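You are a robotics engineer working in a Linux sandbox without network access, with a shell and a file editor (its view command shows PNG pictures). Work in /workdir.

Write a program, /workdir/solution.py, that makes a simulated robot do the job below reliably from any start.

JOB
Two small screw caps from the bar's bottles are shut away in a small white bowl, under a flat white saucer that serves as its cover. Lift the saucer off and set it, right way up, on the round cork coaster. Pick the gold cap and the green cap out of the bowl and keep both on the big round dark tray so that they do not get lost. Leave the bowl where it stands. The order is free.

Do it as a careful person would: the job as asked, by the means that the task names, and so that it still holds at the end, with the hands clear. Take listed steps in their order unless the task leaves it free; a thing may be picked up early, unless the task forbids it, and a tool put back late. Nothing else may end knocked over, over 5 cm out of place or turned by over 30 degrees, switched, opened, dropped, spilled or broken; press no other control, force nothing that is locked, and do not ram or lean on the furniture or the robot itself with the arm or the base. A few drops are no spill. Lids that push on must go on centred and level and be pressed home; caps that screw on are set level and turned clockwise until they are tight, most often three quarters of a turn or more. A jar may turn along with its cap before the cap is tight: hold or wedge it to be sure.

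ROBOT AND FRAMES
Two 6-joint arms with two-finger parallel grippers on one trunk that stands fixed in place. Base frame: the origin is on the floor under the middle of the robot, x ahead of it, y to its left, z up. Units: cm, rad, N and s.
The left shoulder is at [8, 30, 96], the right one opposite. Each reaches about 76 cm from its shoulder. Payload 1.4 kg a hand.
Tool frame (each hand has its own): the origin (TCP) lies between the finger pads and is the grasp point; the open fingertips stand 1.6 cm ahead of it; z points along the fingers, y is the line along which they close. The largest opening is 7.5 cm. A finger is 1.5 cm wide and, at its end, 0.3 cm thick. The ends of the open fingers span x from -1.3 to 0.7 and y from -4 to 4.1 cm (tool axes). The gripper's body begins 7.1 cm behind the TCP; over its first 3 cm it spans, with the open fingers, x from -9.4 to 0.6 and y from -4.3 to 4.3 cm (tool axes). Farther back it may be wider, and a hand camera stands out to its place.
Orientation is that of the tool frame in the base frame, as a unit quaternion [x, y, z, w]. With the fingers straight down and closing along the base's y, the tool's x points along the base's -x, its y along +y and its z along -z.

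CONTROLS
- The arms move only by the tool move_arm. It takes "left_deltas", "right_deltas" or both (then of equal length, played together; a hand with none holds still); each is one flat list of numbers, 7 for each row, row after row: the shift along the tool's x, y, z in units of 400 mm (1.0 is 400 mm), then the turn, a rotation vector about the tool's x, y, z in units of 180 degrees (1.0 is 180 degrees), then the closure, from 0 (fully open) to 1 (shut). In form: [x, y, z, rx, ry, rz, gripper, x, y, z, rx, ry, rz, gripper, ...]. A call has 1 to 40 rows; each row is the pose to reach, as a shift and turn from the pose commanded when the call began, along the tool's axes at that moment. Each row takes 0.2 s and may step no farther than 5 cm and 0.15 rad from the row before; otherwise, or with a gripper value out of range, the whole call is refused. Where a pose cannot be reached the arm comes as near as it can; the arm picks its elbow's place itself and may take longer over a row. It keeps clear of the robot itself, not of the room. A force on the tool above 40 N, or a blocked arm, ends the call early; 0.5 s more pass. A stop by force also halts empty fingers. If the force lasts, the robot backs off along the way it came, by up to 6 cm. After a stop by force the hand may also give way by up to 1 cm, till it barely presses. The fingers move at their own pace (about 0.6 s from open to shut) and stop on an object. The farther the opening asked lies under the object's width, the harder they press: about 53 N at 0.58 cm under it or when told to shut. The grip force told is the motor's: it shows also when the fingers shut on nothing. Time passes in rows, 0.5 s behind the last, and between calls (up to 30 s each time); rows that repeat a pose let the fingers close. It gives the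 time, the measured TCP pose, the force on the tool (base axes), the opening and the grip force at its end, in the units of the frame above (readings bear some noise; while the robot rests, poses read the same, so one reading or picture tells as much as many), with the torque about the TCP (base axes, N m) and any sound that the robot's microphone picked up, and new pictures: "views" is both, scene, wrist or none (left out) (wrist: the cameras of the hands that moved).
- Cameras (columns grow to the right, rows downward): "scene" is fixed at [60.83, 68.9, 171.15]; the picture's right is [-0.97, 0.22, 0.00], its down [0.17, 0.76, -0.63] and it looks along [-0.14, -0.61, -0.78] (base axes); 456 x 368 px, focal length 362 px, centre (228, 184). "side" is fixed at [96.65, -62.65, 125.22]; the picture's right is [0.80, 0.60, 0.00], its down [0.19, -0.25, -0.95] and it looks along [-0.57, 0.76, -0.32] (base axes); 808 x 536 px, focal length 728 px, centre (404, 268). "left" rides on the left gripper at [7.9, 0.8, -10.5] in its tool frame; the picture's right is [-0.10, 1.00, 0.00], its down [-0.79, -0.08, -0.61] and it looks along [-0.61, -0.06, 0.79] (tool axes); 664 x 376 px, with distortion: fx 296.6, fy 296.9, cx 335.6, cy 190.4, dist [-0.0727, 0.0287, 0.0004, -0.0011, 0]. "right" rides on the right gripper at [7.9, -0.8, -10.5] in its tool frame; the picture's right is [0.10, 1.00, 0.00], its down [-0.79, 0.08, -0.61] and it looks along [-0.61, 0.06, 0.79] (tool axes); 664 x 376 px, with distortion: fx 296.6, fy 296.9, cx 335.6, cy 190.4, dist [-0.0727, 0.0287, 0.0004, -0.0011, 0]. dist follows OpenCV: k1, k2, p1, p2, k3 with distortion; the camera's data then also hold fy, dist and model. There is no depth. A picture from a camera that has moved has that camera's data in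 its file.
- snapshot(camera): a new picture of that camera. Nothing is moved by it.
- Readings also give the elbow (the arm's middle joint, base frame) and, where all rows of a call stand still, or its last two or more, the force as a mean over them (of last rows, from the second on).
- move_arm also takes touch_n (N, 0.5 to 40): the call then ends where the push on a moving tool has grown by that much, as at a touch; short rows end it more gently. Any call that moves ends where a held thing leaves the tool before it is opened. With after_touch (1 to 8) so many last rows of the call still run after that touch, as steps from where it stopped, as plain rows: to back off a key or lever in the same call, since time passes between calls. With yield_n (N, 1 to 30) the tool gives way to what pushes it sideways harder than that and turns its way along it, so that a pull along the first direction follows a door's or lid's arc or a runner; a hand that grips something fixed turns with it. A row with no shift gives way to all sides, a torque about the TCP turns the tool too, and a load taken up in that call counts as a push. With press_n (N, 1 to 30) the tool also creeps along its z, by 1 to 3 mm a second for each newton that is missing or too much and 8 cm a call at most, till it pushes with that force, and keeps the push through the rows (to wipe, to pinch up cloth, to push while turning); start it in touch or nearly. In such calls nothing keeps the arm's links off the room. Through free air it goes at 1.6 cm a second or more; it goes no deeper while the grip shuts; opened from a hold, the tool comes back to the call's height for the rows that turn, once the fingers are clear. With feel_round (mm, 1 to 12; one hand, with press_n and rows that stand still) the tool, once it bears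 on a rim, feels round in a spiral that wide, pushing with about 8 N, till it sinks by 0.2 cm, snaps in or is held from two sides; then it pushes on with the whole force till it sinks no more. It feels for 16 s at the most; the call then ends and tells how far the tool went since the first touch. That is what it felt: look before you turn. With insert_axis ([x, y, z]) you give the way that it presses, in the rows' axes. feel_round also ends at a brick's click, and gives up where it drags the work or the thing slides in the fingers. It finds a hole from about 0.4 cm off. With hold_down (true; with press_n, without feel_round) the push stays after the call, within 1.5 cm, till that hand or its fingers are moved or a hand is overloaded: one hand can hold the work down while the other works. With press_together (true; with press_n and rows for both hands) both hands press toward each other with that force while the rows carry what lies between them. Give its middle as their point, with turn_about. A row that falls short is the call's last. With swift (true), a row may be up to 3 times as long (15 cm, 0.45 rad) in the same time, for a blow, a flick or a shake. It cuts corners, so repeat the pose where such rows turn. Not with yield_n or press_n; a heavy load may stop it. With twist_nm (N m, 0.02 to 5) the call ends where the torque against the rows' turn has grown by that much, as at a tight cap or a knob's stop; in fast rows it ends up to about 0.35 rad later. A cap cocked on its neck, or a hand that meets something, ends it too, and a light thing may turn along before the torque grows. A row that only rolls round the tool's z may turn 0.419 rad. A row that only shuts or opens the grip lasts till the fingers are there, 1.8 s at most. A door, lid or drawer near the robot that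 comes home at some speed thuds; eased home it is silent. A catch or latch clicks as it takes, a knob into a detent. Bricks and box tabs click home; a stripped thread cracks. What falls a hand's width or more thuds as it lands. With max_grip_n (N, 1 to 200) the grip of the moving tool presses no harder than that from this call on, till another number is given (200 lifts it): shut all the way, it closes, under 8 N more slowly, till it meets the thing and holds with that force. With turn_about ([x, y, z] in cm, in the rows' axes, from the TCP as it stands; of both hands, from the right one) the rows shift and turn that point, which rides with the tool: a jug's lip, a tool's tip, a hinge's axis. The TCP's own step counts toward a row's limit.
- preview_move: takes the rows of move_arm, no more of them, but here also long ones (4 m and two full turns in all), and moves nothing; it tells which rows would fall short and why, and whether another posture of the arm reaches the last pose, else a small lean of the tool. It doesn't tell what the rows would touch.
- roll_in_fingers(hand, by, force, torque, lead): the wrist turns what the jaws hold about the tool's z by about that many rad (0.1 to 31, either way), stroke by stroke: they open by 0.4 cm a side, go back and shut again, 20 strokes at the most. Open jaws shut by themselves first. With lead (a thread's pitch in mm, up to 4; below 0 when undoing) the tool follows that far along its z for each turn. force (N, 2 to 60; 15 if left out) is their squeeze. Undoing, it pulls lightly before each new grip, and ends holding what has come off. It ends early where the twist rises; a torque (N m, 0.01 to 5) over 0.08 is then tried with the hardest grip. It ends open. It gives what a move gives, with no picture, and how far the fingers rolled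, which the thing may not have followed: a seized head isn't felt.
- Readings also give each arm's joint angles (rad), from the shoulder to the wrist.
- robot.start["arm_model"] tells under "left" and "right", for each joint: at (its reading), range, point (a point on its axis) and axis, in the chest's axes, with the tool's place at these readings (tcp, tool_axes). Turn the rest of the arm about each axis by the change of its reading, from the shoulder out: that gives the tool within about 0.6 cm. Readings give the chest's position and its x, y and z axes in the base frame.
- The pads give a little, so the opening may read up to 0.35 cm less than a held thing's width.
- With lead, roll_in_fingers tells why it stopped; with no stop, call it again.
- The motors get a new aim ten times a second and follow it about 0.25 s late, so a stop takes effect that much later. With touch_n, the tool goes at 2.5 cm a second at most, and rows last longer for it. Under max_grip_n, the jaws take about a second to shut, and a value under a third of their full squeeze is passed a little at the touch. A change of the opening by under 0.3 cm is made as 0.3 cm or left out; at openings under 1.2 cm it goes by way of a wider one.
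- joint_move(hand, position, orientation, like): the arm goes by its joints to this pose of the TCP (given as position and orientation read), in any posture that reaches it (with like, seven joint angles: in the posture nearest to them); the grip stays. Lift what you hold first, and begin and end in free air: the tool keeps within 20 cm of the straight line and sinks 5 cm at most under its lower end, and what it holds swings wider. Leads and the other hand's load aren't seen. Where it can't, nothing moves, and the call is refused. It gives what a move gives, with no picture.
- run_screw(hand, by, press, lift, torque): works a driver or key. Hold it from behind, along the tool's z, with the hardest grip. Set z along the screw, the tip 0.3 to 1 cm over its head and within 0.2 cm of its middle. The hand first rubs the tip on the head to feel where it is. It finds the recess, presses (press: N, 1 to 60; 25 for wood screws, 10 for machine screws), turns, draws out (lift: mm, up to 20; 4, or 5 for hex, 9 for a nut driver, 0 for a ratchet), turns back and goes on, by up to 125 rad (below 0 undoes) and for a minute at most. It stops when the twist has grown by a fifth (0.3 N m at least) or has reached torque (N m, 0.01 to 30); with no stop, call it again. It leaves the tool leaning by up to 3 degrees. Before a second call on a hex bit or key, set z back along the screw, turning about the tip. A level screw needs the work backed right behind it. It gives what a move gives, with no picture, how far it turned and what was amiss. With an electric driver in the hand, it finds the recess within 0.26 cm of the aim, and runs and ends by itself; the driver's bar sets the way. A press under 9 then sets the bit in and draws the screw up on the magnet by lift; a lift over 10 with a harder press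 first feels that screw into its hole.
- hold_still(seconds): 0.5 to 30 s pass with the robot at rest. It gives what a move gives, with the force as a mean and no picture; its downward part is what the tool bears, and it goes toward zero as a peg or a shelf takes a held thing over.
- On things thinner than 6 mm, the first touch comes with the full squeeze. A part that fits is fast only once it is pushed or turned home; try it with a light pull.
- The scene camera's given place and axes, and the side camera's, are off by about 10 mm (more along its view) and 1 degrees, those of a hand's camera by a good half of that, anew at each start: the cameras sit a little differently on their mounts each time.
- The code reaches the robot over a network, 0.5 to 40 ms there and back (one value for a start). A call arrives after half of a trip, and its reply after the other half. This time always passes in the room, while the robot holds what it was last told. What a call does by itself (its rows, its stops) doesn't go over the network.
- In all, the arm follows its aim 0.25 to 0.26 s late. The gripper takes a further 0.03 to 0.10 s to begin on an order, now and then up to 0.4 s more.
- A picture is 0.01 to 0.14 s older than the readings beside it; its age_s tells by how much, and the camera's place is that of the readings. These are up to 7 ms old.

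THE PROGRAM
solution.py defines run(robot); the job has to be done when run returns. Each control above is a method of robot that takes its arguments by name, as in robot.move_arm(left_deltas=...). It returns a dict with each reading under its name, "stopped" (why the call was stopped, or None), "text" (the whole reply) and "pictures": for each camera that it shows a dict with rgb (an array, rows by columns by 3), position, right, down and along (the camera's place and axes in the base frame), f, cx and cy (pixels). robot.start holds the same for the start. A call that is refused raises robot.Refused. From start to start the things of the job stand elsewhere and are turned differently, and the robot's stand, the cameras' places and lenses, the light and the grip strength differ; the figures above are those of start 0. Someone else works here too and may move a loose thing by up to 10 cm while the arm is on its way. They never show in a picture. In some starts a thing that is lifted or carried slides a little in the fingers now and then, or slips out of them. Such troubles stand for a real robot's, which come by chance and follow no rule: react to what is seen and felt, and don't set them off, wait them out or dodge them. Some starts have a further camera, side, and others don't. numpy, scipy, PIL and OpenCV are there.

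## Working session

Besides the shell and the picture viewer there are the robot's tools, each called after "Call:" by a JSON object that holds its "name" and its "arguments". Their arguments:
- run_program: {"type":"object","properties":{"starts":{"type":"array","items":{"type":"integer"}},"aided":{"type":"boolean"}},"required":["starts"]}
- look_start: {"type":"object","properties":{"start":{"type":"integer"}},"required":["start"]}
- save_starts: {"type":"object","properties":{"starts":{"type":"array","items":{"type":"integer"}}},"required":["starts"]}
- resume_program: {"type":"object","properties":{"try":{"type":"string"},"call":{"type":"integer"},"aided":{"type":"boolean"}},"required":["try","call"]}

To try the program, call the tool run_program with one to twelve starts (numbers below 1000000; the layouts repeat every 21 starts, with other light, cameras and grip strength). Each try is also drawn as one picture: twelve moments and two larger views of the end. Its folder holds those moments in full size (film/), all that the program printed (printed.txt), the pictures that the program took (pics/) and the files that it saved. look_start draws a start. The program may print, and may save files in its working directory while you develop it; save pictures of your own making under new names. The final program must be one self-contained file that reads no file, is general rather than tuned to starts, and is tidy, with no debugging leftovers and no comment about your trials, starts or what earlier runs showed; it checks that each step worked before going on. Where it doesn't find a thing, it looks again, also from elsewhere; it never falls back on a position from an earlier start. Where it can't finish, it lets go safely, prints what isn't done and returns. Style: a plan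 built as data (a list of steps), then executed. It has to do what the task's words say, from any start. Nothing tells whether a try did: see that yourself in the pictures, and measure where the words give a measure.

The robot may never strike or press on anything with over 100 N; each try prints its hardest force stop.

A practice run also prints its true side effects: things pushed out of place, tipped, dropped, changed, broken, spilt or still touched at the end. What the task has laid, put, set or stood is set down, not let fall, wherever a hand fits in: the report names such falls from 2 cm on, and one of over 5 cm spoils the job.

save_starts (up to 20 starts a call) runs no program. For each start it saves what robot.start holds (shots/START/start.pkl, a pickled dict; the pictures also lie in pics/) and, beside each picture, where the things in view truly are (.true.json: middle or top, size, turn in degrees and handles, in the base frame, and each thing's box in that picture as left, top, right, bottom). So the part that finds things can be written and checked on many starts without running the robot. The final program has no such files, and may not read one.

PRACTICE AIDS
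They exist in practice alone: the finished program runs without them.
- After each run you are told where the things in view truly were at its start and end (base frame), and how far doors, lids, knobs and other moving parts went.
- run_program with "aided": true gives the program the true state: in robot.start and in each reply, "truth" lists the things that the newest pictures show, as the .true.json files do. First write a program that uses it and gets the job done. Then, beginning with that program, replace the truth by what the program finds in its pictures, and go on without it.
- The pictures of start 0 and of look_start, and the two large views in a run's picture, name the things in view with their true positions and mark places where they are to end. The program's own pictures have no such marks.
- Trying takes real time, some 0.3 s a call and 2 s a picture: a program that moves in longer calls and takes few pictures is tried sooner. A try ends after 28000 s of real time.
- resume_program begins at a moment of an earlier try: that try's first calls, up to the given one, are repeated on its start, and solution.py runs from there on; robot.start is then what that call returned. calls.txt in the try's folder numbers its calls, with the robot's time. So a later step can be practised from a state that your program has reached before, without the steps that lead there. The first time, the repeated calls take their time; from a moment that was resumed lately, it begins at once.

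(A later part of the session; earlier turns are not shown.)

```bash
cd /workdir && cat src/c_arm.py src/d_plan.py
```

```text
# ---------------------------------------------------------------- arms

LEAST_MARGIN = 0.3  # how far a pose must keep from the arm's limits


class Setback(Exception):
    """Something did not go as planned; the step may be tried again."""


class Arm:
    """Kinematics in the angles: base, shoulder, elbow, wrist pitch, wrist swing, roll."""

    def __init__(self, model, chest):
        point, axis = np.array(model["point"]) + chest, np.array(model["axis"])
        self.limits = np.array(model["range"])
        self.base = point[0] * [1, 1, 0]
        self.shoulder = np.array([apart(point[1], point[0]), point[1, 2]])
        wrist = point[6] + axis[6] * np.dot(point[5] - point[6], axis[6])
        upper, fore = point[3] - point[1], point[4] - point[3]
        self.links = np.linalg.norm([upper, fore, wrist - point[4]], axis=1)
        self.wrist = np.array(model["tool_axes"]) @ (wrist - np.array(model["tcp"]) - chest)
        self.bend = model["at"][3] - np.arccos(np.dot(unit(upper), unit(fore)))

    def solve(self, position, axes):
        """Joint angles for tool poses, and the reach that is left over."""
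        upper, fore, hand = self.links
        wrist = position + axes @ self.wrist - self.base
        base = bearing(wrist)
        out, along = heading(base), axes[..., 2]
        pitch = np.arctan2(np.sum(along * out, -1), -along[..., 2])
        swing = np.arcsin(np.clip(np.sum(along * np.cross(UP, out), -1), -1, 1))
        r = apart(wrist, 0) - hand * np.sin(pitch) - self.shoulder[0]
        h = wrist[..., 2] + hand * np.cos(pitch) - self.shoulder[1]
        bend = np.arccos(np.clip((r * r + h * h - upper ** 2 - fore ** 2) / (2 * upper * fore), -1, 1))
        shoulder = np.arctan2(r, h) - np.arctan2(fore * np.sin(bend), upper + fore * np.cos(bend))
        elbow = bend + self.bend
        unrolled = -out * np.cos(pitch)[..., None] - UP * np.sin(pitch)[..., None]
        roll = np.arctan2(-np.sum(axes[..., 1] * unrolled, -1), np.sum(axes[..., 0] * unrolled, -1))
        angles = np.stack([base, shoulder, elbow, np.pi - pitch - shoulder - elbow, swing, roll], -1)
        return angles, upper + fore - np.hypot(r, h)

    def pose(self, angles):
        base, shoulder, elbow, wrist, swing, roll = angles
        slants = np.array([shoulder, shoulder + elbow - self.bend, shoulder + elbow + wrist])
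        r, h = self.shoulder + [self.links @ np.sin(slants), self.links @ np.cos(slants)]
        axes = frame(base, np.pi - slants[2]) @ turn([-swing, 0, 0]) @ turn([0, 0, roll])
        return self.base + r * heading(base) + h * UP - axes @ self.wrist, axes

    def margin(self, position, axes):
        """How far poses are from the nearest limit, counting 0.1 rad as 1 cm."""
        angles, spare = self.solve(position, axes)
        _, shoulder, elbow, wrist, swing, roll = np.moveaxis(angles, -1, 0)
        room = [shoulder - self.limits[1, 0], self.limits[3, 1] - elbow, self.limits[4, 1] - np.abs(wrist),
                1.2 - np.abs(swing), self.limits[6, 1] - np.abs(roll)]
        return np.minimum(spare, 10 * np.min(room, 0))


class Hand:
    """One arm with its gripper and camera.  Poses are corrected by what the camera has seen."""

    FRICTION = np.array([0.0035, 0.012, 0.009, 0.007, 0.004, 0.005])  # dead band of each joint
    MOST_SAG = np.array([0.01, 0.05, 0.05, 0.05, 0.02, 0.02])

    def __init__(self, robot, name):
        self.robot, self.name, self.reading = robot, name, robot.start
        self.arm = Arm(robot.start["arm_model"][name], np.array(robot.start["chest position"]))
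        self.command = self.read_pose()
        self.closure = 0.0
        self.lead = np.zeros(6)  # the side of its dead band that each joint is on
        self.sag = np.zeros(6)  # how far each joint trails its command besides
        self.lean, self.rise = np.eye(3), 0.0  # the readings' error in tilt and height
        self.doubt = 1.0, 0.07  # how far the height and the tilt may still be off
        self.parked = False
        self.holds = None
        self.source, self.unloaded = self.command, self.sag  # pose and sag when the held thing was taken
        picture = robot.start["pictures"][name]
        (position, axes), (origin, camera) = self.command, camera_pose(picture)
        self.told_mount = self.mount = axes.T @ (origin - position), axes.T @ camera
        self.finger_pictures = [(picture, self.opening)]

    @property
    def opening(self):
        return self.reading[self.name + "_opening"]

    def read_pose(self):
        return (np.array(self.reading[self.name + "_position"], float),
                Rotation.from_quat(self.reading[self.name + "_orientation"]).as_matrix())

    def facing(self, position):
        return frame(bearing(position - self.arm.base), np.pi)

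    def corrected(self, position, axes):
        facing = self.facing(position)
        return position + self.rise * UP, facing @ self.lean @ facing.T @ axes

    def as_read(self, position, axes):
        facing = self.facing(position)
        return position - self.rise * UP, facing @ self.lean.T @ np.swapaxes(facing, -1, -2) @ axes

    def pose(self):
        return self.corrected(*self.read_pose())

    def margin(self, position, axes):
        return self.arm.margin(*self.as_read(position, axes))

    def within_reach(self, position, axes):
        """These axes, tilted outward if the arm cannot reach the position otherwise."""
        tilts = np.arange(0, 0.45, 0.03)
        tilted = turn(np.outer(tilts, np.cross(heading(bearing(position - self.arm.base)), UP))) @ axes
        return tilted[np.argmax(np.minimum(self.margin(position, tilted), LEAST_MARGIN) - 0.5 * tilts)]

    def play(self, poses, **options):
        """Run through these commanded poses, one to a row unless the step is too long for that."""
        steps = [self.command]
        for pose in poses:
            shift, swing = pose[0] - steps[-1][0], turn_vector(steps[-1][1].T @ pose[1])
            count = int(max(np.linalg.norm(shift) / 4.5, np.linalg.norm(swing) / 0.14)) + 1
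            steps += [(pose[0] - t * shift, pose[1] @ turn(-t * swing)) for t in np.arange(count)[::-1] / count]
        for first in range(1, len(steps), 40):
            (position, axes), part = self.command, steps[first:first + 40]
            rows = [[*axes.T @ (p - position) / 40, *turn_vector(axes.T @ a) / np.pi, self.closure] for p, a in part]
            self.reading = self.robot.move_arm(**{self.name + "_deltas": np.ravel(rows).tolist()}, **options)
            if self.reading["stopped"] or "out of reach" in self.reading["text"]:
                self.command, self.lead = self.read_pose(), np.zeros(6)
                break
            self.command = part[-1]
        if self.reading["stopped"]:
            raise Setback(f"the {self.name} hand was stopped: {self.reading['stopped']}")

    def move(self, position, axes, pace=2.5, opening=None, learn=0.3, final_sag=None):
        """Go straight to a pose, leading each joint by its dead band.  Pace is in cm a row.

        The share learn of the remaining error goes into the sag; it must be 0 in contact.
        """
        if opening is not None:
            self.closure = 1 - opening / FULL_OPENING
        start, start_axes = self.read_pose()
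        goal, goal_axes = self.as_read(position, self.within_reach(position, axes))
        swing = turn_vector(start_axes.T @ goal_axes)
        length = max(np.linalg.norm(goal - start) / pace, np.linalg.norm(swing) / 0.11)
        count = int(np.clip(np.ceil(1.5 * length) + 2, 4, 40))
        final_sag = self.sag if final_sag is None else final_sag
        before, poses = self.arm.solve(start, start_axes)[0], []
        for t in np.arange(1, count + 1) / count:
            t = t * t * (3 - 2 * t)
            angles = self.arm.solve(start + t * (goal - start), start_axes @ turn(t * swing))[0]
            self.lead = np.clip(self.lead + np.clip((angles - before) / 0.002, -1, 1), -1, 1)
            poses.append(self.arm.pose(angles + self.FRICTION * self.lead + self.sag + t * (final_sag - self.sag)))
            before = angles
        self.parked = False
        self.play(poses)
        error = before - self.arm.solve(*self.read_pose())[0]
        self.sag = np.clip(final_sag + learn * error, -self.MOST_SAG, self.MOST_SAG)

    def settle(self, position, axes, within, pace=2.5, opening=None):
        """Move, and touch the pose up till it is near enough."""
        self.move(position, axes, pace, opening)
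        for _ in range(2):
            if np.linalg.norm(self.pose()[0] - position) > within:
                self.move(position, axes, pace)

    def grip(self, opening, force):
        self.closure = 1 - opening / FULL_OPENING
        self.play([self.command] * 4, max_grip_n=force)

    def take(self, hold, force):
        self.holds, self.source, self.unloaded = hold, self.pose(), self.sag
        self.grip(0.0, force)

    def has_load(self):
        return self.opening > (0.1 if self.holds.name == "saucer" else 1.2)

    def lower(self, position, axes):
        """Ease the held thing onto what lies under it, handing its weight over on the way."""
        self.move(position - 0.2 * UP, axes, pace=0.35, learn=0.0, final_sag=self.unloaded)
        if self.pose()[0][2] > position[2] + 1.6:
            raise Setback("something is in the way under the load")

    def look(self):
        picture = self.robot.snapshot(camera=self.name)["pictures"][self.name]
        if len(self.finger_pictures) < 2:
            self.finger_pictures.append((picture, self.opening))
            self.mount = fit_mount(self.finger_pictures, self.told_mount)
        origin, camera = camera_pose(picture)
        axes = camera @ self.told_mount[1].T
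        position, axes = self.corrected(origin - axes @ self.told_mount[0], axes)
        view = View(picture, (position + axes @ self.mount[0], axes @ self.mount[1]), position)
        fingers = position + both_fingers(np.vstack([FINGER, [[0.65, 2.0, -6.4], [-4.5, 1.9, -4.4]]]), self.opening) @ axes.T
        for finger in np.split(fingers, 2):
            view.block(finger)
        view.block(position + grid([-5.0, 1.0], [-5.5, 5.5], [-5.5, -7.0]) @ axes.T)
        return view

    def calibrate(self, rim, height, view):
        """Take a rim as level and at this height, and set the view right; returns the rim's centre."""
        position = view.pivot
        level, facing = turn_between(rim.axis, UP), self.facing(position)
        centre = position + level @ (rim.centre - position)
        self.lean = facing.T @ level @ facing @ self.lean
        self.rise += height - centre[2]
        view.pivot = position + (height - centre[2]) * UP
        view.origin, view.axes = view.pivot + level @ (view.origin - position), level @ view.axes
        self.doubt = 0.45, 0.025
        return np.r_[centre[:2], height]


# ---------------------------------------------------------------- poses

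PINCH_TILT = np.radians(34)  # the slant of the saucer's wall
PINCH_OPENING = 2.4
CAP_OPENING = 4.8
OUT_OF_REACH = -50  # a choice that scores less cannot be carried out
LEANS = [UP] + [unit(UP + slope * way) for slope in (0.25, 0.5) for way in heading(np.arange(8) * np.pi / 4)]

Choice = namedtuple("Choice", "score yaw tilt aside")  # aside: a shift along the line that the fingers close on
Hold = namedtuple("Hold", "name centre axis")  # a held thing's pose in the tool frame


def hand_points(hand, opening):
    """Points on the fingers, and on the body and camera, in the tool frame."""
    backs = [[-0.9, 0.3, 1.6], [-4.6, 1.5, -3.9], [0.9, 0.0, -6.4], [0.9, 2.0, -7.0]]
    corners = np.vstack([FINGER, backs])
    edges = ((0, 1), (1, 2), (2, 9), (3, 8), (0, 6), (4, 5), (6, 7))
    finger = np.vstack([np.linspace(corners[a], corners[b], 12) for a, b in edges])
    body = grid(np.linspace(-9.4, 0.6, 6), np.linspace(-4.6, 4.6, 5), [-7.1, -10.0])
    camera = hand.mount[0] + 1.5 * unit(grid(*[[-1.0, 0.0, 1.0]] * 3))
    return both_fingers(finger, opening), np.vstack([body, camera])


def top(name, thing):
    return thing.centre[2] + (CAP.height / 2 if name in CAPS else 0)


def clearance(position, axes, points, things):
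    """How far the tool's points keep from these things, for each pose.  The fingertips may not straddle a wall."""
    tips = np.linalg.norm(points, axis=1) < 5.0
    points = position[..., None, :] + points @ np.swapaxes(axes, -1, -2)
    least = np.full(position.shape[:-1], 10.0)
    for name, thing in things.items():
        shape = SHAPES[name]
        r, above = apart(points, thing.centre), points[..., 2] - top(name, thing)
        beside = r - shape.radius
        if shape.mouth:
            inside = np.where(tips, apart(position, thing.centre)[..., None], r) < shape.mouth
            foot = (shape.bed + shape.mouth) / 2  # low down, the sloping wall may be grazed
            wall = np.interp(above, [shape.floor - shape.height, 0], [foot, shape.mouth])
            beside = np.where(inside, wall - r, beside)
        gap = np.where((beside > 0) & (above > 0), np.hypot(beside, above), np.maximum(beside, above))
        least = np.minimum(least, gap.min(-1))
    return least


def lowest(position, axes, points):
    return position[..., 2] + (axes[..., 2, :] @ points.T).min(-1)


def reach_score(margin):
    return 1.5 * np.minimum(margin, 1.8) - 100 * (margin < LEAST_MARGIN)


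def viewpoint(hand, target, tilt, roll, distance, turned=0.0):
    """A pose that shows the target clear of the fingers, as near to this tilt and distance as is in reach."""
    tilts, distances = grid(np.radians(np.arange(10, 60, 2.0)), distance + np.arange(0, 30, 2.0)).T
    axes = frame(bearing(target - hand.arm.base) + turned, tilts, roll)
    aim = np.radians(23)
    ahead = hand.mount[0] * [1, 0, 1] + np.outer(distances, [-np.sin(aim), 0, np.cos(aim)])
    position = target - np.einsum("nij,nj->ni", axes, ahead)
    score = reach_score(hand.margin(position, axes)) - 8 * np.abs(tilts - tilt) - 0.25 * (distances - distance)
    best = score.argmax()
    return position[best], axes[best]


def usual_pinch(roll):
    """The saucer in the tool frame when its near wall lies between the pads."""
    axes = frame(0.0, PINCH_TILT, roll)
    return Hold("saucer", 6.55 * axes[0] + [0, 0, 0.25], axes[2])


def pinch_pose(centre, normal, yaw, roll, hold):
    """The tool pose that has the held saucer's rim at this centre and normal."""
    usual = frame(0.0, PINCH_TILT, roll)
    axes = turn_between(UP, normal) @ frame(yaw, np.pi) @ turn_between(usual @ hold.axis, UP) @ usual
    return centre - axes @ hold.centre, axes


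def choose_pinch(hand, centre, normal, roll, hold, others):
    """The best side from which to hold the saucer at this place."""
    turned = np.radians(np.arange(-60, 61, 5.0))
    yaw = bearing(centre - hand.arm.base) + turned
    position, axes = pinch_pose(centre, normal, yaw, roll, hold)
    margin = np.min([hand.margin(position + shift, axes) for shift in (0, 2 * UP, -5 * axes[..., 2])], 0)
    fingers, body = hand_points(hand, PINCH_OPENING)
    score = (reach_score(margin) - 1.5 * np.abs(turned)
             + 3 * np.minimum(clearance(position, axes, fingers, others), 1.0)
             + np.minimum(clearance(position, axes, body, others), 2.0)
             + 3 * np.minimum(lowest(position, axes, fingers) - COUNTER, 0.0))
    best = score.argmax()
    return Choice(score[best], yaw[best], PINCH_TILT, 0.0)


def cap_foot(cap):
    return cap.centre - UP * (CAP.height / 2 if cap.axis[2] > 0.5 else CAP.radius)


def cap_pose(centre, yaw, tilt, aside):
    """The tool pose that has a cap between the pads and the fingertips a little below its middle."""
    yaw, tilt, aside = np.broadcast_arrays(yaw, tilt, aside)
    height, axes = 0.55 * (np.sin(tilt) - 1) + 1.6 * np.cos(tilt), frame(yaw, tilt)
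    return centre - 0.45 * heading(yaw) + height[..., None] * UP + aside[..., None] * axes[..., 1], axes


def withdrawn(position, axes, height):
    """Raised by this height and drawn back a little, as the slanting fingers need in a vessel."""
    return position + height * (UP - 0.4 * unit(axes[..., 2] * [1, 1, 0]))


def cap_scores(hand, position, axes, others):
    """How well these poses suit the arm and keep its body clear, and the room that the fingers have."""
    margin = np.minimum(hand.margin(position, axes), hand.margin(withdrawn(position, axes, 4), axes) + 0.3)
    fingers, body = hand_points(hand, CAP_OPENING)
    body_room = np.minimum(clearance(position, axes, body, others), lowest(position, axes, body) - COUNTER)
    score = reach_score(margin) + np.minimum(body_room, 2.0) - 10 * (body_room < 0.3)
    return score, clearance(position, axes, fingers, others)


def choose_pick(hand, cap, others, failed):
    """The best way to put the fingers round a cap, away from the headings that have failed."""
    def score(options):
        yaw, tilt, aside = options.T
        position, axes = cap_pose(cap.centre, yaw, tilt, aside)
        ease, room = cap_scores(hand, position, axes, others)
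        along = np.abs(axes[..., 1] @ cap.axis)
        across = np.sqrt(1 - np.minimum(along, 1) ** 2)
        play = CAP_OPENING / 2 - along * CAP.height / 2 - across * CAP.radius - np.abs(aside)
        tried = np.exp(-((yaw[:, None] - failed) / 0.4) ** 2).sum(1)
        return (ease + 3.3 * np.minimum(room, play - 0.25) - 3 * along * across - 4 * tried
                - 2 * tilt - 0.3 * np.abs(yaw - ahead) - 0.5 * np.abs(aside))

    ahead = bearing(cap.centre - hand.arm.base)
    options = grid(ahead + np.radians(span(70, 5.0)), np.radians(np.arange(24, 55, 2.0)), span(0.9, 0.3))
    scores = in_batches(score, options)
    return Choice(scores.max(), *options[scores.argmax()])


def choose_drop(hand, spots, merit, tilt, others):
    """The best of these spots for a cap that was picked with this tilt."""
    for name in CAPS:
        if name in others:
            merit = merit - 15 * np.clip(6.0 - apart(spots, others[name].centre), 0, 1)
    index, turned, tipped = grid(np.arange(len(spots)), [0.0, -0.3, 0.3], [0.0, -0.15, 0.15]).T
    index = index.astype(int)
    yaw = bearing(spots[index] - hand.arm.base) + turned
    ease, room = cap_scores(hand, *cap_pose(spots[index] + CAP.height / 2 * UP, yaw, tilt + tipped, 0.0), others)
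    score = ease + 0.8 * np.minimum(room, 2.5) + merit[index] - 0.7 * np.abs(turned) - 8 * np.abs(tipped)
    best = score.argmax()
    return spots[index[best]], Choice(score[best], yaw[best], tilt + tipped[best], 0.0)
```

```bash
cd /workdir && cat src/e_job.py
```

```text
# ---------------------------------------------------------------- the job

GOOD = 0.33  # the least quality of a sighting that is believed
SURE = 0.42  # the least quality of one that shows that the coaster has been moved
FAINT = 0.22  # the least quality of one that is still kept clear of
HEADROOM = 1.35  # a load is carried just this far over the rims, so that it cannot fall far
LAST_STAGE = 7.5  # this far from the coaster, the hand's camera sees it best beside the saucer
WORK_AREA = np.array([55.0, 0.0, COUNTER + 2.5])


def best_of(sightings):
    return max(sightings, key=lambda sighting: sighting.quality, default=Sighting(WORK_AREA, UP, 0.0))


class Job:
    """What is known of the things, and the means to find and move them."""

    def __init__(self, robot):
        self.robot = robot
        self.hands = [Hand(robot, name) for name in ("right", "left")]
        self.cameras = [name for name in ("scene", "side") if name in robot.start["pictures"]]
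        self.shifts = {}  # what makes a fixed camera agree with the hand about the coaster
        self.things = {}
        self.misses = []  # places where a close look did not bear out a fixed camera
        self.failed_picks = []  # headings from which the hands have just failed to pick a cap
        self.covered = True  # the saucer has not been touched yet
        self.setbacks = 0

    # ---- what is where

    def height(self, name):
        """Height of a thing's rim if that is sure, else None."""
        if name == "saucer":
            return COUNTER + BOWL.height + SAUCER.height if self.covered else None
        return COUNTER + SHAPES[name].height

    def level(self, points):
        """Height of the surface that a cap would lie on at these points."""
        level = np.full(np.shape(points)[:-1], COUNTER)
        for name in ("coaster", "tray", "bowl", "saucer"):
            if name in self.things:
                shape, centre = SHAPES[name], self.things[name].centre
                level = np.where(apart(points, centre) < shape.radius, centre[2] - shape.height + shape.floor, level)
        return level

    def others(self, *names):
        return {name: thing for name, thing in self.things.items() if name not in names}

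    def seen(self, name):
        return name in self.things and self.things[name].quality > GOOD

    def inside(self, name, vessel):
        return (name in self.things and vessel in self.things
                and apart(self.things[name].centre, self.things[vessel].centre) < SHAPES[vessel].mouth)

    def note(self, name, sighting):
        """Keep a sighting.  What lies in or under the thing is taken to have moved with it."""
        if name in ("bowl", "tray"):
            for cap in CAPS:
                if self.inside(cap, name):
                    shift = sighting.centre - self.things[name].centre
                    self.things[cap] = self.things[cap]._replace(centre=self.things[cap].centre + shift)
        if name == "saucer" and self.covered:
            self.things["bowl"] = sighting._replace(centre=np.r_[sighting.centre[:2], self.height("bowl")])
        self.things[name] = sighting

    def lookalikes(self, name):
        """Places where another bright round thing could be taken for this one."""
        others = {"coaster": {"bowl": 7.0, "saucer": 2.2}, "bowl": {"saucer": 6.0, "coaster": 6.0}}.get(name, {})
        return [(self.things[other].centre, radius) for other, radius in others.items() if other in self.things]

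    def hide_saucer(self, view, margin):
        saucer = self.things["saucer"]
        view.block(np.vstack([circle(saucer.centre, saucer.axis, SAUCER.radius + margin),
                              circle(saucer.centre - SAUCER.height * saucer.axis, saucer.axis, SAUCER.bed)]))

    # ---- looking with the fixed cameras

    def fixed_view(self, camera):
        picture = self.robot.snapshot(camera=camera)["pictures"][camera]
        origin, axes = camera_pose(picture)
        return View(picture, (origin + self.shifts.get(camera, 0), axes))

    def glance(self, view, name, guess, spread, avoid=()):
        """Where a fixed camera sees a thing."""
        height = self.height(name) or guess[2]
        rim = find_rim(view, name, np.r_[guess[:2], height], spread, 1.6, 0.02, avoid=[*avoid, *self.lookalikes(name)])
        sight = rim.centre - view.origin
        return rim._replace(centre=rim.centre + sight * (height - rim.centre[2]) / sight[2], axis=UP)

    def mark_coaster(self):
        """Have the fixed cameras show the coaster where the hand has just seen it."""
        centre, self.shifts = self.things["coaster"].centre, {}
        for camera in self.cameras:
            rim = self.glance(self.fixed_view(camera), "coaster", centre, 6)
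            if rim.quality > GOOD:
                self.shifts[camera] = centre - rim.centre

    def moved_coaster(self):
        """The coaster's new place if the fixed cameras show that it has been moved, else None."""
        centre, rims = self.things["coaster"].centre, []
        for camera in self.shifts:
            view = self.fixed_view(camera)
            self.hide_saucer(view, 0.5)
            rims.append(self.glance(view, "coaster", centre, 12))
        rim = best_of(rims)
        return rim if rim.quality > SURE and apart(rim.centre, centre) > 1.2 else None

    # ---- looking with the hands

    def sight(self, hand, name, spread, guess=None, view=None):
        """Find a thing with the hand's camera; a near thing that stands level also corrects the hand."""
        view = view or hand.look()
        guess = self.things[name].centre if guess is None else guess
        height = self.height(name)
        if height is None:
            rim = find_rim(view, name, guess, spread, 1.2, 0.1, [self.things[name].axis if name in self.things else UP])
            if rim.quality < 0.55:
                rim = best_of([rim, find_rim(view, name, guess, min(spread, 8), 1.2, 0.15, LEANS)])
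        else:
            if name == "coaster" and "saucer" in self.things:
                self.hide_saucer(view, 0.2)
            rim = find_rim(view, name, np.r_[guess[:2], height], spread, *hand.doubt, avoid=self.lookalikes(name))
        if rim.quality < GOOD:
            return False
        if height is not None:
            whole = name != "tray" and apart(rim.centre, view.pivot) < 16
            centre = hand.calibrate(rim, height, view) if whole else np.r_[rim.centre[:2], height]
            rim = Sighting(centre, UP, rim.quality)
        self.note(name, rim)
        return True

    def locate(self, name, views):
        """Find a thing anywhere: with the fixed cameras, else by looking round with the hands."""
        avoid = [(place, 6.0) for missed, place in self.misses if missed == name]
        rim = best_of([self.glance(view, name, WORK_AREA, 48, avoid) for view in views])
        if rim.quality > GOOD:
            self.note(name, rim)
            return
        for hand in self.hands[::-1] if name == "tray" else self.hands:
            inward = -np.sign(hand.arm.base[1])
            for yaw, tilt, out in ((0.3, 0.4, 34), (-0.05, 0.3, 28), (0.65, 0.5, 36)):
                way = heading(inward * yaw)
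                self.travel(hand, hand.arm.base + out * way + (COUNTER + 20) * UP, frame(inward * yaw, tilt), FULL_OPENING)
                if self.sight(hand, name, 26, hand.arm.base + (out + 16) * way + WORK_AREA[2] * UP):
                    return
        raise Setback(f"the {name} cannot be found")

    def find_things(self, names=("saucer", "coaster", "tray")):
        views = []
        for name in names:
            if name not in self.things:
                views = views or [self.fixed_view(camera) for camera in self.cameras]
                self.locate(name, views)

    def inspect(self, hand, name, tilt, roll, distance):
        """Look closely at a thing, from a second side if need be, and follow it if it has been moved."""
        for _ in range(2):
            self.find_things([name])
            for turned, further in ((0.0, 0), (0.0, 3), (0.45, 6), (-0.45, 6)):
                expected = self.things[name].centre
                self.travel(hand, *viewpoint(hand, expected, tilt, roll, distance + further, turned), FULL_OPENING)
                view = hand.look()
                if self.sight(hand, name, 4.5, view=view) or self.sight(hand, name, 14, view=view):
                    if apart(self.things[name].centre, expected) < 5:
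                        return view
            self.misses.append((name, self.things.pop(name).centre))
        raise Setback(f"the {name} is not seen from close by")

    # ---- moving about

    def travel(self, hand, position, axes, opening=None):
        """Go to a pose, passing above everything on the counter, with the other hand out of the way."""
        for other in self.hands:
            if other is not hand and not other.parked:
                self.park(other)
        self.cross(hand, position, axes, opening)

    def cross(self, hand, position, axes, opening=None):
        safe = 5.5 + max([thing.centre[2] for thing in self.things.values()], default=COUNTER + 5)
        start, start_axes = hand.pose()
        if apart(start, position) > 8:
            if start[2] < safe - 1:
                hand.move(withdrawn(start, start_axes, safe - start[2]), start_axes)
            if position[2] < safe - 1:
                hand.move(withdrawn(position, axes, safe - position[2]), axes, opening=opening)
        hand.move(position, axes, opening=opening)

    def park(self, hand):
        yaw = 0.6 * np.sign(hand.arm.base[1])
        self.cross(hand, hand.arm.base + 30 * heading(yaw) + (COUNTER + 16) * UP, frame(yaw, 0.35), FULL_OPENING)
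        hand.parked = True

    def park_hands(self):
        for hand in self.hands:
            position, axes = hand.pose()
            if position[2] < COUNTER + 7:
                hand.move(np.r_[position[:2], COUNTER + 11], axes)
            if not hand.parked:
                self.park(hand)

    def hands_are_clear(self):
        return all(hand.parked and hand.pose()[0][2] > COUNTER + 14 for hand in self.hands)

    # ---- the saucer

    def move_saucer(self):
        self.find_things(["saucer", "bowl", "coaster"])
        hand, roll = self.choose_saucer_hand()
        if not self.covered and not self.seen("saucer"):
            self.check_saucer(hand, roll)
            return
        if apart(self.things["saucer"].centre, self.things["coaster"].centre) > SAUCER.radius:
            self.inspect(hand, "coaster", PINCH_TILT, roll, 24)
            self.mark_coaster()
        correction = hand.lean, hand.rise
        self.inspect(hand, "saucer", PINCH_TILT, roll, 25)
        yaw = self.pinch_saucer(hand, roll)
        self.lift_saucer(hand, yaw, roll)
        self.carry_saucer(hand, yaw, roll, correction)
        self.check_saucer(hand, roll)

    def saucer_rest(self):
        """Where the saucer's rim is to be: over the coaster, and not against the bowl."""
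        coaster, bowl = self.things["coaster"].centre, self.things["bowl"].centre
        overlap = max(SAUCER.radius + BOWL.radius + 0.3 - apart(coaster, bowl), 0)
        return coaster + SAUCER.height * UP + overlap * heading(bearing(coaster - bowl))

    def choose_saucer_hand(self):
        saucer, others, options = self.things["saucer"], self.others("saucer", "coaster"), []
        for hand in self.hands:
            roll = np.sign(hand.arm.base[1]) * np.pi / 2 * (-1) ** (self.setbacks // 3)
            ends = (saucer.centre, saucer.axis), (self.saucer_rest(), UP)
            score = sum(choose_pinch(hand, *end, roll, usual_pinch(roll), others).score for end in ends)
            options.append((score, hand, roll))
        return max(options, key=lambda option: option[0])[1:]

    def pinch_saucer(self, hand, roll):
        """Close in on the saucer's near wall, looking at each stage, and take it between the pads."""
        hold, saucer = usual_pinch(roll), self.things["saucer"]
        choice = choose_pinch(hand, saucer.centre, saucer.axis, roll, hold, self.others("saucer"))
        if choice.score < OUT_OF_REACH:
            raise Setback("the saucer is out of reach")

        def goal(back):
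            saucer = self.things["saucer"]
            position, axes = pinch_pose(saucer.centre, saucer.axis, choice.yaw, roll, hold)
            return position - back * axes[:, 2], axes

        def look_again(within):
            expected = self.things["saucer"].centre
            if not self.sight(hand, "saucer", 2.5) or apart(self.things["saucer"].centre, expected) > within:
                raise Setback("the saucer is not where it was")

        low = lowest(*goal(0), hand_points(hand, PINCH_OPENING)[0]) < COUNTER + 0.3
        self.travel(hand, *goal(6), 1.7 if low else PINCH_OPENING)
        look_again(3.0)
        hand.settle(*goal(2.3), within=0.35, pace=1.2)
        look_again(1.2)
        for _ in range(4):
            hand.move(*goal(0), pace=0.7, learn=0.0)
            look_again(1.2)
            position, axes = hand.pose()
            if np.all(np.abs(axes.T @ (goal(0)[0] - position)) < [0.7, 0.45, 0.24]):
                break
        self.covered = False
        hand.take(hold, 200)
        if not 0.1 < hand.opening < 0.9:
            raise Setback("the fingers did not get the saucer's wall")
        return choice.yaw

    def watch_saucer(self, hand):
        """See how the saucer sits in the fingers now; returns the view."""
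        if not hand.has_load():
            raise Setback("the saucer has slipped from the fingers")
        position, axes = hand.pose()
        view, hold = hand.look(), hand.holds
        centre, normal = position + axes @ hold.centre, axes @ hold.axis
        rim = find_rim(view, "saucer", centre, 1.5, 0.8, 0.12, [normal])
        if rim.quality < 0.5:
            rim = best_of([rim, find_rim(view, "saucer", centre, 4, 1.2, 0.15, LEANS)])
        if rim.quality > GOOD:
            centre, normal = rim.centre, rim.axis
            hand.holds = Hold("saucer", axes.T @ (centre - position), axes.T @ normal)
        self.things["saucer"] = Sighting(centre, normal, 0.0)
        return view

    def hover_saucer(self, hand, centre, yaw, roll, within):
        """Hold the saucer level with its rim at this centre; returns the last view."""
        for _ in range(4):
            hand.move(*pinch_pose(centre, UP, yaw, roll, hand.holds), pace=1.5, learn=0.5)
            view = self.watch_saucer(hand)
            saucer = self.things["saucer"]
            if np.all(np.abs(saucer.centre - centre) < within) and saucer.axis[2] > np.cos(0.05):
                break
        return view

    def follow_coaster(self, view):
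        """Look past the held saucer for the coaster; where it does not show, ask the fixed cameras."""
        coaster = self.things["coaster"]
        self.hide_saucer(view, 0.2)
        rim = find_rim(view, "coaster", coaster.centre, 12, 0.6, 0.04, avoid=self.lookalikes("coaster"))
        if rim.quality > SURE:
            self.things["coaster"] = Sighting(np.r_[rim.centre[:2], coaster.centre[2]], UP, rim.quality)
        else:
            self.things["coaster"] = self.moved_coaster() or coaster

    def saucer_height(self, start, end):
        """Height of the saucer's rim at which it would touch what stands between these points."""
        way = np.linspace(start, end, 20)
        tops = [top(name, thing) for name, thing in self.others("saucer").items()
                if apart(way, thing.centre).min() < SHAPES[name].radius + SAUCER.radius - 0.5]
        return max(tops + [self.height("coaster")]) + SAUCER.height

    def lift_saucer(self, hand, yaw, roll):
        centre = self.things["saucer"].centre
        position, axes = hand.pose()
        hand.move(position + 2.4 * UP, axes, pace=0.8, learn=0.8)
        self.watch_saucer(hand)
        height = self.saucer_height(centre, self.saucer_rest()) + HEADROOM
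        self.hover_saucer(hand, np.r_[centre[:2], height], yaw, roll, [1.5, 1.5, 0.45])

    def carry_saucer(self, hand, yaw, roll, correction):
        """Carry the saucer low over the counter, stage by stage, and set it on the coaster."""
        self.things["coaster"] = self.moved_coaster() or self.things["coaster"]
        for _ in range(8):
            here, rest = self.things["saucer"].centre, self.saucer_rest()
            height = self.saucer_height(here, rest) + HEADROOM
            if apart(here, rest) < 0.8 and here[2] < height + 1.0:
                break
            choice = choose_pinch(hand, rest, UP, roll, hand.holds, self.others("saucer", "coaster"))
            if choice.score < OUT_OF_REACH:
                raise Setback("the coaster is out of reach")
            if here[2] < height - 0.8:
                self.hover_saucer(hand, np.r_[here[:2], height], yaw, roll, [1.5, 1.5, 0.45])
            way = apart(here, rest)
            stages = np.ceil((way - LAST_STAGE - 1.5) / 15)
            share = (1 - LAST_STAGE / way) / stages if stages > 0 else 1.0
            if stages <= 1:
                hand.lean, hand.rise = correction
            yaw += share * (choice.yaw - yaw)
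            stage = np.r_[(here + share * (rest - here))[:2], height]
            within = [1.5, 1.5, 0.7] if stages > 0 else [0.35, 0.35, 0.7]
            self.follow_coaster(self.hover_saucer(hand, stage, yaw, roll, within))
        else:
            raise Setback("the saucer does not come over the coaster")
        hand.lower(*pinch_pose(rest, UP, yaw, roll, hand.holds))
        self.release(hand)

    def check_saucer(self, hand, roll):
        """See where the saucer stands.  A coaster that shows anywhere is not under it."""
        view = self.inspect(hand, "saucer", PINCH_TILT, roll, 27)
        if not self.sight(hand, "coaster", 13, view=view):
            elsewhere = self.moved_coaster()
            if elsewhere:
                self.travel(hand, *viewpoint(hand, elsewhere.centre, 0.4, 0.0, 25))
                self.sight(hand, "coaster", 4, elsewhere.centre)

    def saucer_is_placed(self):
        saucer, coaster = self.things.get("saucer"), self.things.get("coaster")
        return bool(self.seen("saucer") and coaster and not self.covered
                    and apart(saucer.centre, coaster.centre) < 2.0 and saucer.axis[2] > np.cos(0.1))

    # ---- the caps

    def caps_on_tray(self):
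        return [name for name in CAPS if self.seen(name) and self.inside(name, "tray")]

    def caps_left(self):
        return [name for name in CAPS if name not in self.caps_on_tray()]

    def move_cap(self):
        if self.covered or self.inside("bowl", "saucer"):
            raise Setback("the bowl is still covered")
        self.find_things(["bowl", "tray"])
        self.seek_caps()
        names = [name for name in self.caps_left() if self.seen(name)]
        if names:
            name, hand, choice = self.choose_cap(names)
            if hand.parked and self.inside(name, "bowl"):
                self.inspect(hand, "bowl", 0.3, 0.0, 21)
            tilt = self.pick_cap(hand, name, choice)
            self.carry_cap(hand, name, tilt)
            self.check_caps(hand, self.things[name].centre)

    def spot_cap(self, view, name, guess, spread, slack):
        """The best sighting of a cap in a picture."""
        for vessel in ("bowl", "tray"):
            view.block_wall(vessel, self.things[vessel].centre)
        return find_cap(view, name, np.r_[guess[:2], self.level(guess)], spread, self.level, slack)

    def seek_caps(self):
        """Look for the caps that are left: where they were last, in the bowl, around it and on the tray."""
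        bowl, tray, names = self.things["bowl"].centre, self.things["tray"].centre, self.caps_left()
        last = [self.things.pop(name).centre for name in names if name in self.things]
        across = heading(bearing(tray - bowl))
        for place in last + [bowl, bowl + 10 * across, tray, bowl - 10 * across, bowl - [9, 0, 0]]:
            hand = min(self.hands, key=lambda hand: apart(place, hand.arm.base) + 4 * hand.parked)
            if apart(place, bowl) < BOWL.radius:
                view = self.inspect(hand, "bowl", 0.3, 0.0, 21)
                place, spread, slack = self.things["bowl"].centre, BOWL.bed - 1.0, 0.0
            else:
                self.travel(hand, *viewpoint(hand, place, 0.3, 0.0, 27), FULL_OPENING)
                view, spread, slack = hand.look(), 16, 0.6
                self.sight(hand, "bowl", 3, view=view)
            caps = {name: self.spot_cap(view, name, place, spread, slack) for name in names}
            if best_of(caps.values()).quality > GOOD:
                self.things.update({name: cap for name, cap in caps.items() if cap.quality > FAINT})
                return
        raise Setback(f"the {' and the '.join(names)} cap cannot be found")

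    def plan_drop(self, hand, name, tilt):
        """A free spot well inside the tray or, if that is too far, one on the way for the other hand."""
        tray, bowl = self.things["tray"].centre, self.things["bowl"].centre
        offsets = grid(span(12, 1.5), span(12, 1.5), [0.0])
        offsets = offsets[apart(offsets, 0) <= 12]
        spots = np.vstack([tray + offsets, bowl + 13 * heading(bearing(tray - bowl))])
        spots[:, 2] = self.level(spots)
        merit = np.r_[-0.015 * apart(offsets, 0) ** 2 + 0.2 * np.minimum(offsets[:, 0] + 5, 0), -25.0]
        return choose_drop(hand, spots, merit, tilt, self.others(name))

    def choose_cap(self, names):
        """The cap, and the hand for it, that make the easiest way to the tray."""
        options = []
        for name in names:
            for hand in self.hands:
                pick = choose_pick(hand, self.things[name], self.others(name), self.failed_picks)
                if pick.score > OUT_OF_REACH:
                    drop = self.plan_drop(hand, name, pick.tilt)[1]
                    score = pick.score + drop.score - 0.05 * apart(self.things[name].centre, 0) - 0.6 * hand.parked
                    options.append((score, name, hand, pick))
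        if not options:
            raise Setback("no cap is within reach")
        return max(options, key=lambda option: option[0])[1:]

    def follow_cap(self, hand, name, within):
        """Look again at the cap that the hand is nearing; in the bowl it may be partly hidden."""
        view, expected = hand.look(), self.things[name].centre
        in_bowl = self.inside(name, "bowl")
        bowl_seen = self.sight(hand, "bowl", min(within, 3), view=view)
        in_seen_bowl = in_bowl and bowl_seen
        cap = self.spot_cap(view, name, self.things[name].centre, within, 0.0 if in_seen_bowl else 0.6)
        if cap.quality > (0.5 if in_seen_bowl else GOOD):
            self.things[name] = cap
        if not (cap.quality > GOOD or in_seen_bowl) or apart(self.things[name].centre, expected) > within:
            raise Setback(f"the {name} cap is not where it was")

    def pick_cap(self, hand, name, choice):
        def goal(above):
            position, axes = cap_pose(self.things[name].centre, choice.yaw, choice.tilt, choice.aside)
            return withdrawn(position, axes, above), axes

        def viewing_height():
            """The more the hand tilts, the lower its camera hangs."""
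            return 3.3 + max(0.0, 11 * (choice.tilt - 0.7))

        failed, self.failed_picks = self.failed_picks, [*self.failed_picks, choice.yaw]
        position, axes = goal(viewing_height() + 4)
        self.travel(hand, position - 2 * heading(choice.yaw), axes, FULL_OPENING)
        self.follow_cap(hand, name, 4.0)
        choice = choose_pick(hand, self.things[name], self.others(name), failed)
        if choice.score < OUT_OF_REACH:
            raise Setback(f"the {name} cap is out of the {hand.name} hand's reach")
        hand.settle(*goal(viewing_height()), within=0.4, pace=1.5, opening=CAP_OPENING)
        self.follow_cap(hand, name, 1.5)
        hand.move(*goal(1.6), pace=0.7)
        for _ in range(3):
            hand.move(*goal(0), pace=0.5, learn=0.0)
            if np.all(np.abs(hand.pose()[0] - goal(0)[0]) < 0.35):
                break
        position, axes = hand.pose()
        if position[2] > goal(0)[0][2] + 0.8:
            raise Setback(f"the fingers do not get down beside the {name} cap")
        hand.take(Hold(name, axes.T @ (cap_foot(self.things[name]) - position) * [1, 0, 1], axes[2]), 15)
        if not any(-0.3 < hand.opening - width < 0.2 for width in (2 * CAP.radius, CAP.height)):
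            raise Setback(f"the fingers did not get the {name} cap alone")
        self.failed_picks = []
        return choice.tilt

    def carry_cap(self, hand, name, tilt):
        """Lift the cap just over the rims, and stand it on the tray."""
        height = self.height("bowl") + HEADROOM
        position, axes = hand.pose()
        hand.settle(withdrawn(position, axes, height - cap_foot(self.things[name])[2]), axes, within=0.3, pace=1.0)
        for _ in range(3):
            if not hand.has_load():
                raise Setback(f"the {name} cap has slipped from the fingers")
            spot, choice = self.plan_drop(hand, name, tilt)
            if choice.score < OUT_OF_REACH:
                raise Setback(f"the tray is out of the {hand.name} hand's reach")
            axes = frame(choice.yaw, choice.tilt)
            position = spot - axes @ hand.holds.centre
            hand.move(withdrawn(position, axes, height - spot[2]), axes, pace=2.0)
            expected = self.things["tray"].centre
            if not self.sight(hand, "tray", 12):
                self.note("tray", best_of([self.things["tray"]._replace(quality=GOOD)] + [
                    self.glance(self.fixed_view(camera), "tray", expected, 14) for camera in self.cameras]))
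            if apart(self.things["tray"].centre, expected) < 2.0:
                break
        hand.move(position + 1.2 * UP, axes, pace=1.0, learn=0.0)
        hand.lower(position, axes)
        self.release(hand)

    def check_caps(self, hand, place):
        """See which caps lie on the tray."""
        self.travel(hand, *viewpoint(hand, place, 0.35, 0.0, 27), FULL_OPENING)
        view = hand.look()
        self.sight(hand, "tray", 12, view=view)
        for name in CAPS:
            if self.inside(name, "tray"):
                cap = self.spot_cap(view, name, self.things["tray"].centre, 15, 0.6)
                self.things[name] = cap if cap.quality > GOOD else self.things[name]._replace(quality=0.0)

    # ---- letting go

    def release(self, hand):
        """Open the fingers and draw them away.  What they held is taken to be here till it has been seen."""
        position, axes = hand.pose()
        name, centre = hand.holds.name, position + axes @ hand.holds.centre
        hand.holds, hand.sag = None, hand.unloaded
        saucer = name == "saucer"
        centre[2] = self.saucer_height(centre, centre) if saucer else self.level(centre) + CAP.height / 2
        self.things[name] = Sighting(centre, UP, 0.0)
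        hand.grip(PINCH_OPENING if saucer else CAP_OPENING, 200)
        position, axes = hand.pose()
        hand.move(position - 4 * axes[:, 2] if saucer else withdrawn(position, axes, 4), axes, pace=0.8, learn=0.0)

    def put_back(self, hand):
        """Set the held thing down where it was taken from."""
        (position, axes), (here, here_axes) = hand.source, hand.pose()
        if apart(here, position) > 2:
            above = max(here[2], position[2] + 3.6)
            hand.move(np.r_[here[:2], above], here_axes, pace=1.0)
            hand.move(np.r_[position[:2], above], axes, pace=1.5)
        if np.linalg.norm(here - position) > 0.6:
            hand.move(position, axes, pace=0.5, learn=0.0, final_sag=hand.unloaded)
        self.release(hand)

    def recover(self):
        """After a setback: set down what is still held, and get the hands clear."""
        self.setbacks += 1
        for hand in self.hands:
            position, axes = hand.pose()
            if hand.holds and hand.has_load():
                self.put_back(hand)
            elif hand.holds:
                self.release(hand)
            elif COUNTER < position[2] < COUNTER + 9:
                hand.move(position - 5 * axes[:, 2] + UP, axes, pace=1.0, learn=0.0)


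# ---------------------------------------------------------------- the plan

Step = namedtuple("Step", "aim act done")
ATTEMPTS = 8

PLAN = [
    Step("raise the hands", Job.park_hands, Job.hands_are_clear),
    Step("find the saucer, the coaster and the tray", Job.find_things,
         lambda job: {"saucer", "coaster", "tray"} <= set(job.things)),
    Step("set the saucer on the coaster", Job.move_saucer, Job.saucer_is_placed),
    Step("put one cap on the tray", Job.move_cap, lambda job: len(job.caps_on_tray()) >= 1),
    Step("put the other cap on the tray", Job.move_cap, lambda job: len(job.caps_on_tray()) == 2),
    Step("take the hands clear", Job.park_hands, Job.hands_are_clear),
]


def carry_out(job, step):
    """Try a step till its check holds, recovering from each setback."""
    troubled = False
    for attempt in range(ATTEMPTS + 1):
        try:
            if troubled:
                job.recover()
                troubled = False
            if step.done(job) or attempt == ATTEMPTS:
                break
            step.act(job)
        except (Setback, job.robot.Refused) as setback:
            print(f"While trying to {step.aim}: {setback}")
            troubled = True
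    return step.done(job)


def run(robot):
    job = Job(robot)
    for step in PLAN:
        if not carry_out(job, step):
            print(f"Not done: {step.aim}")
```

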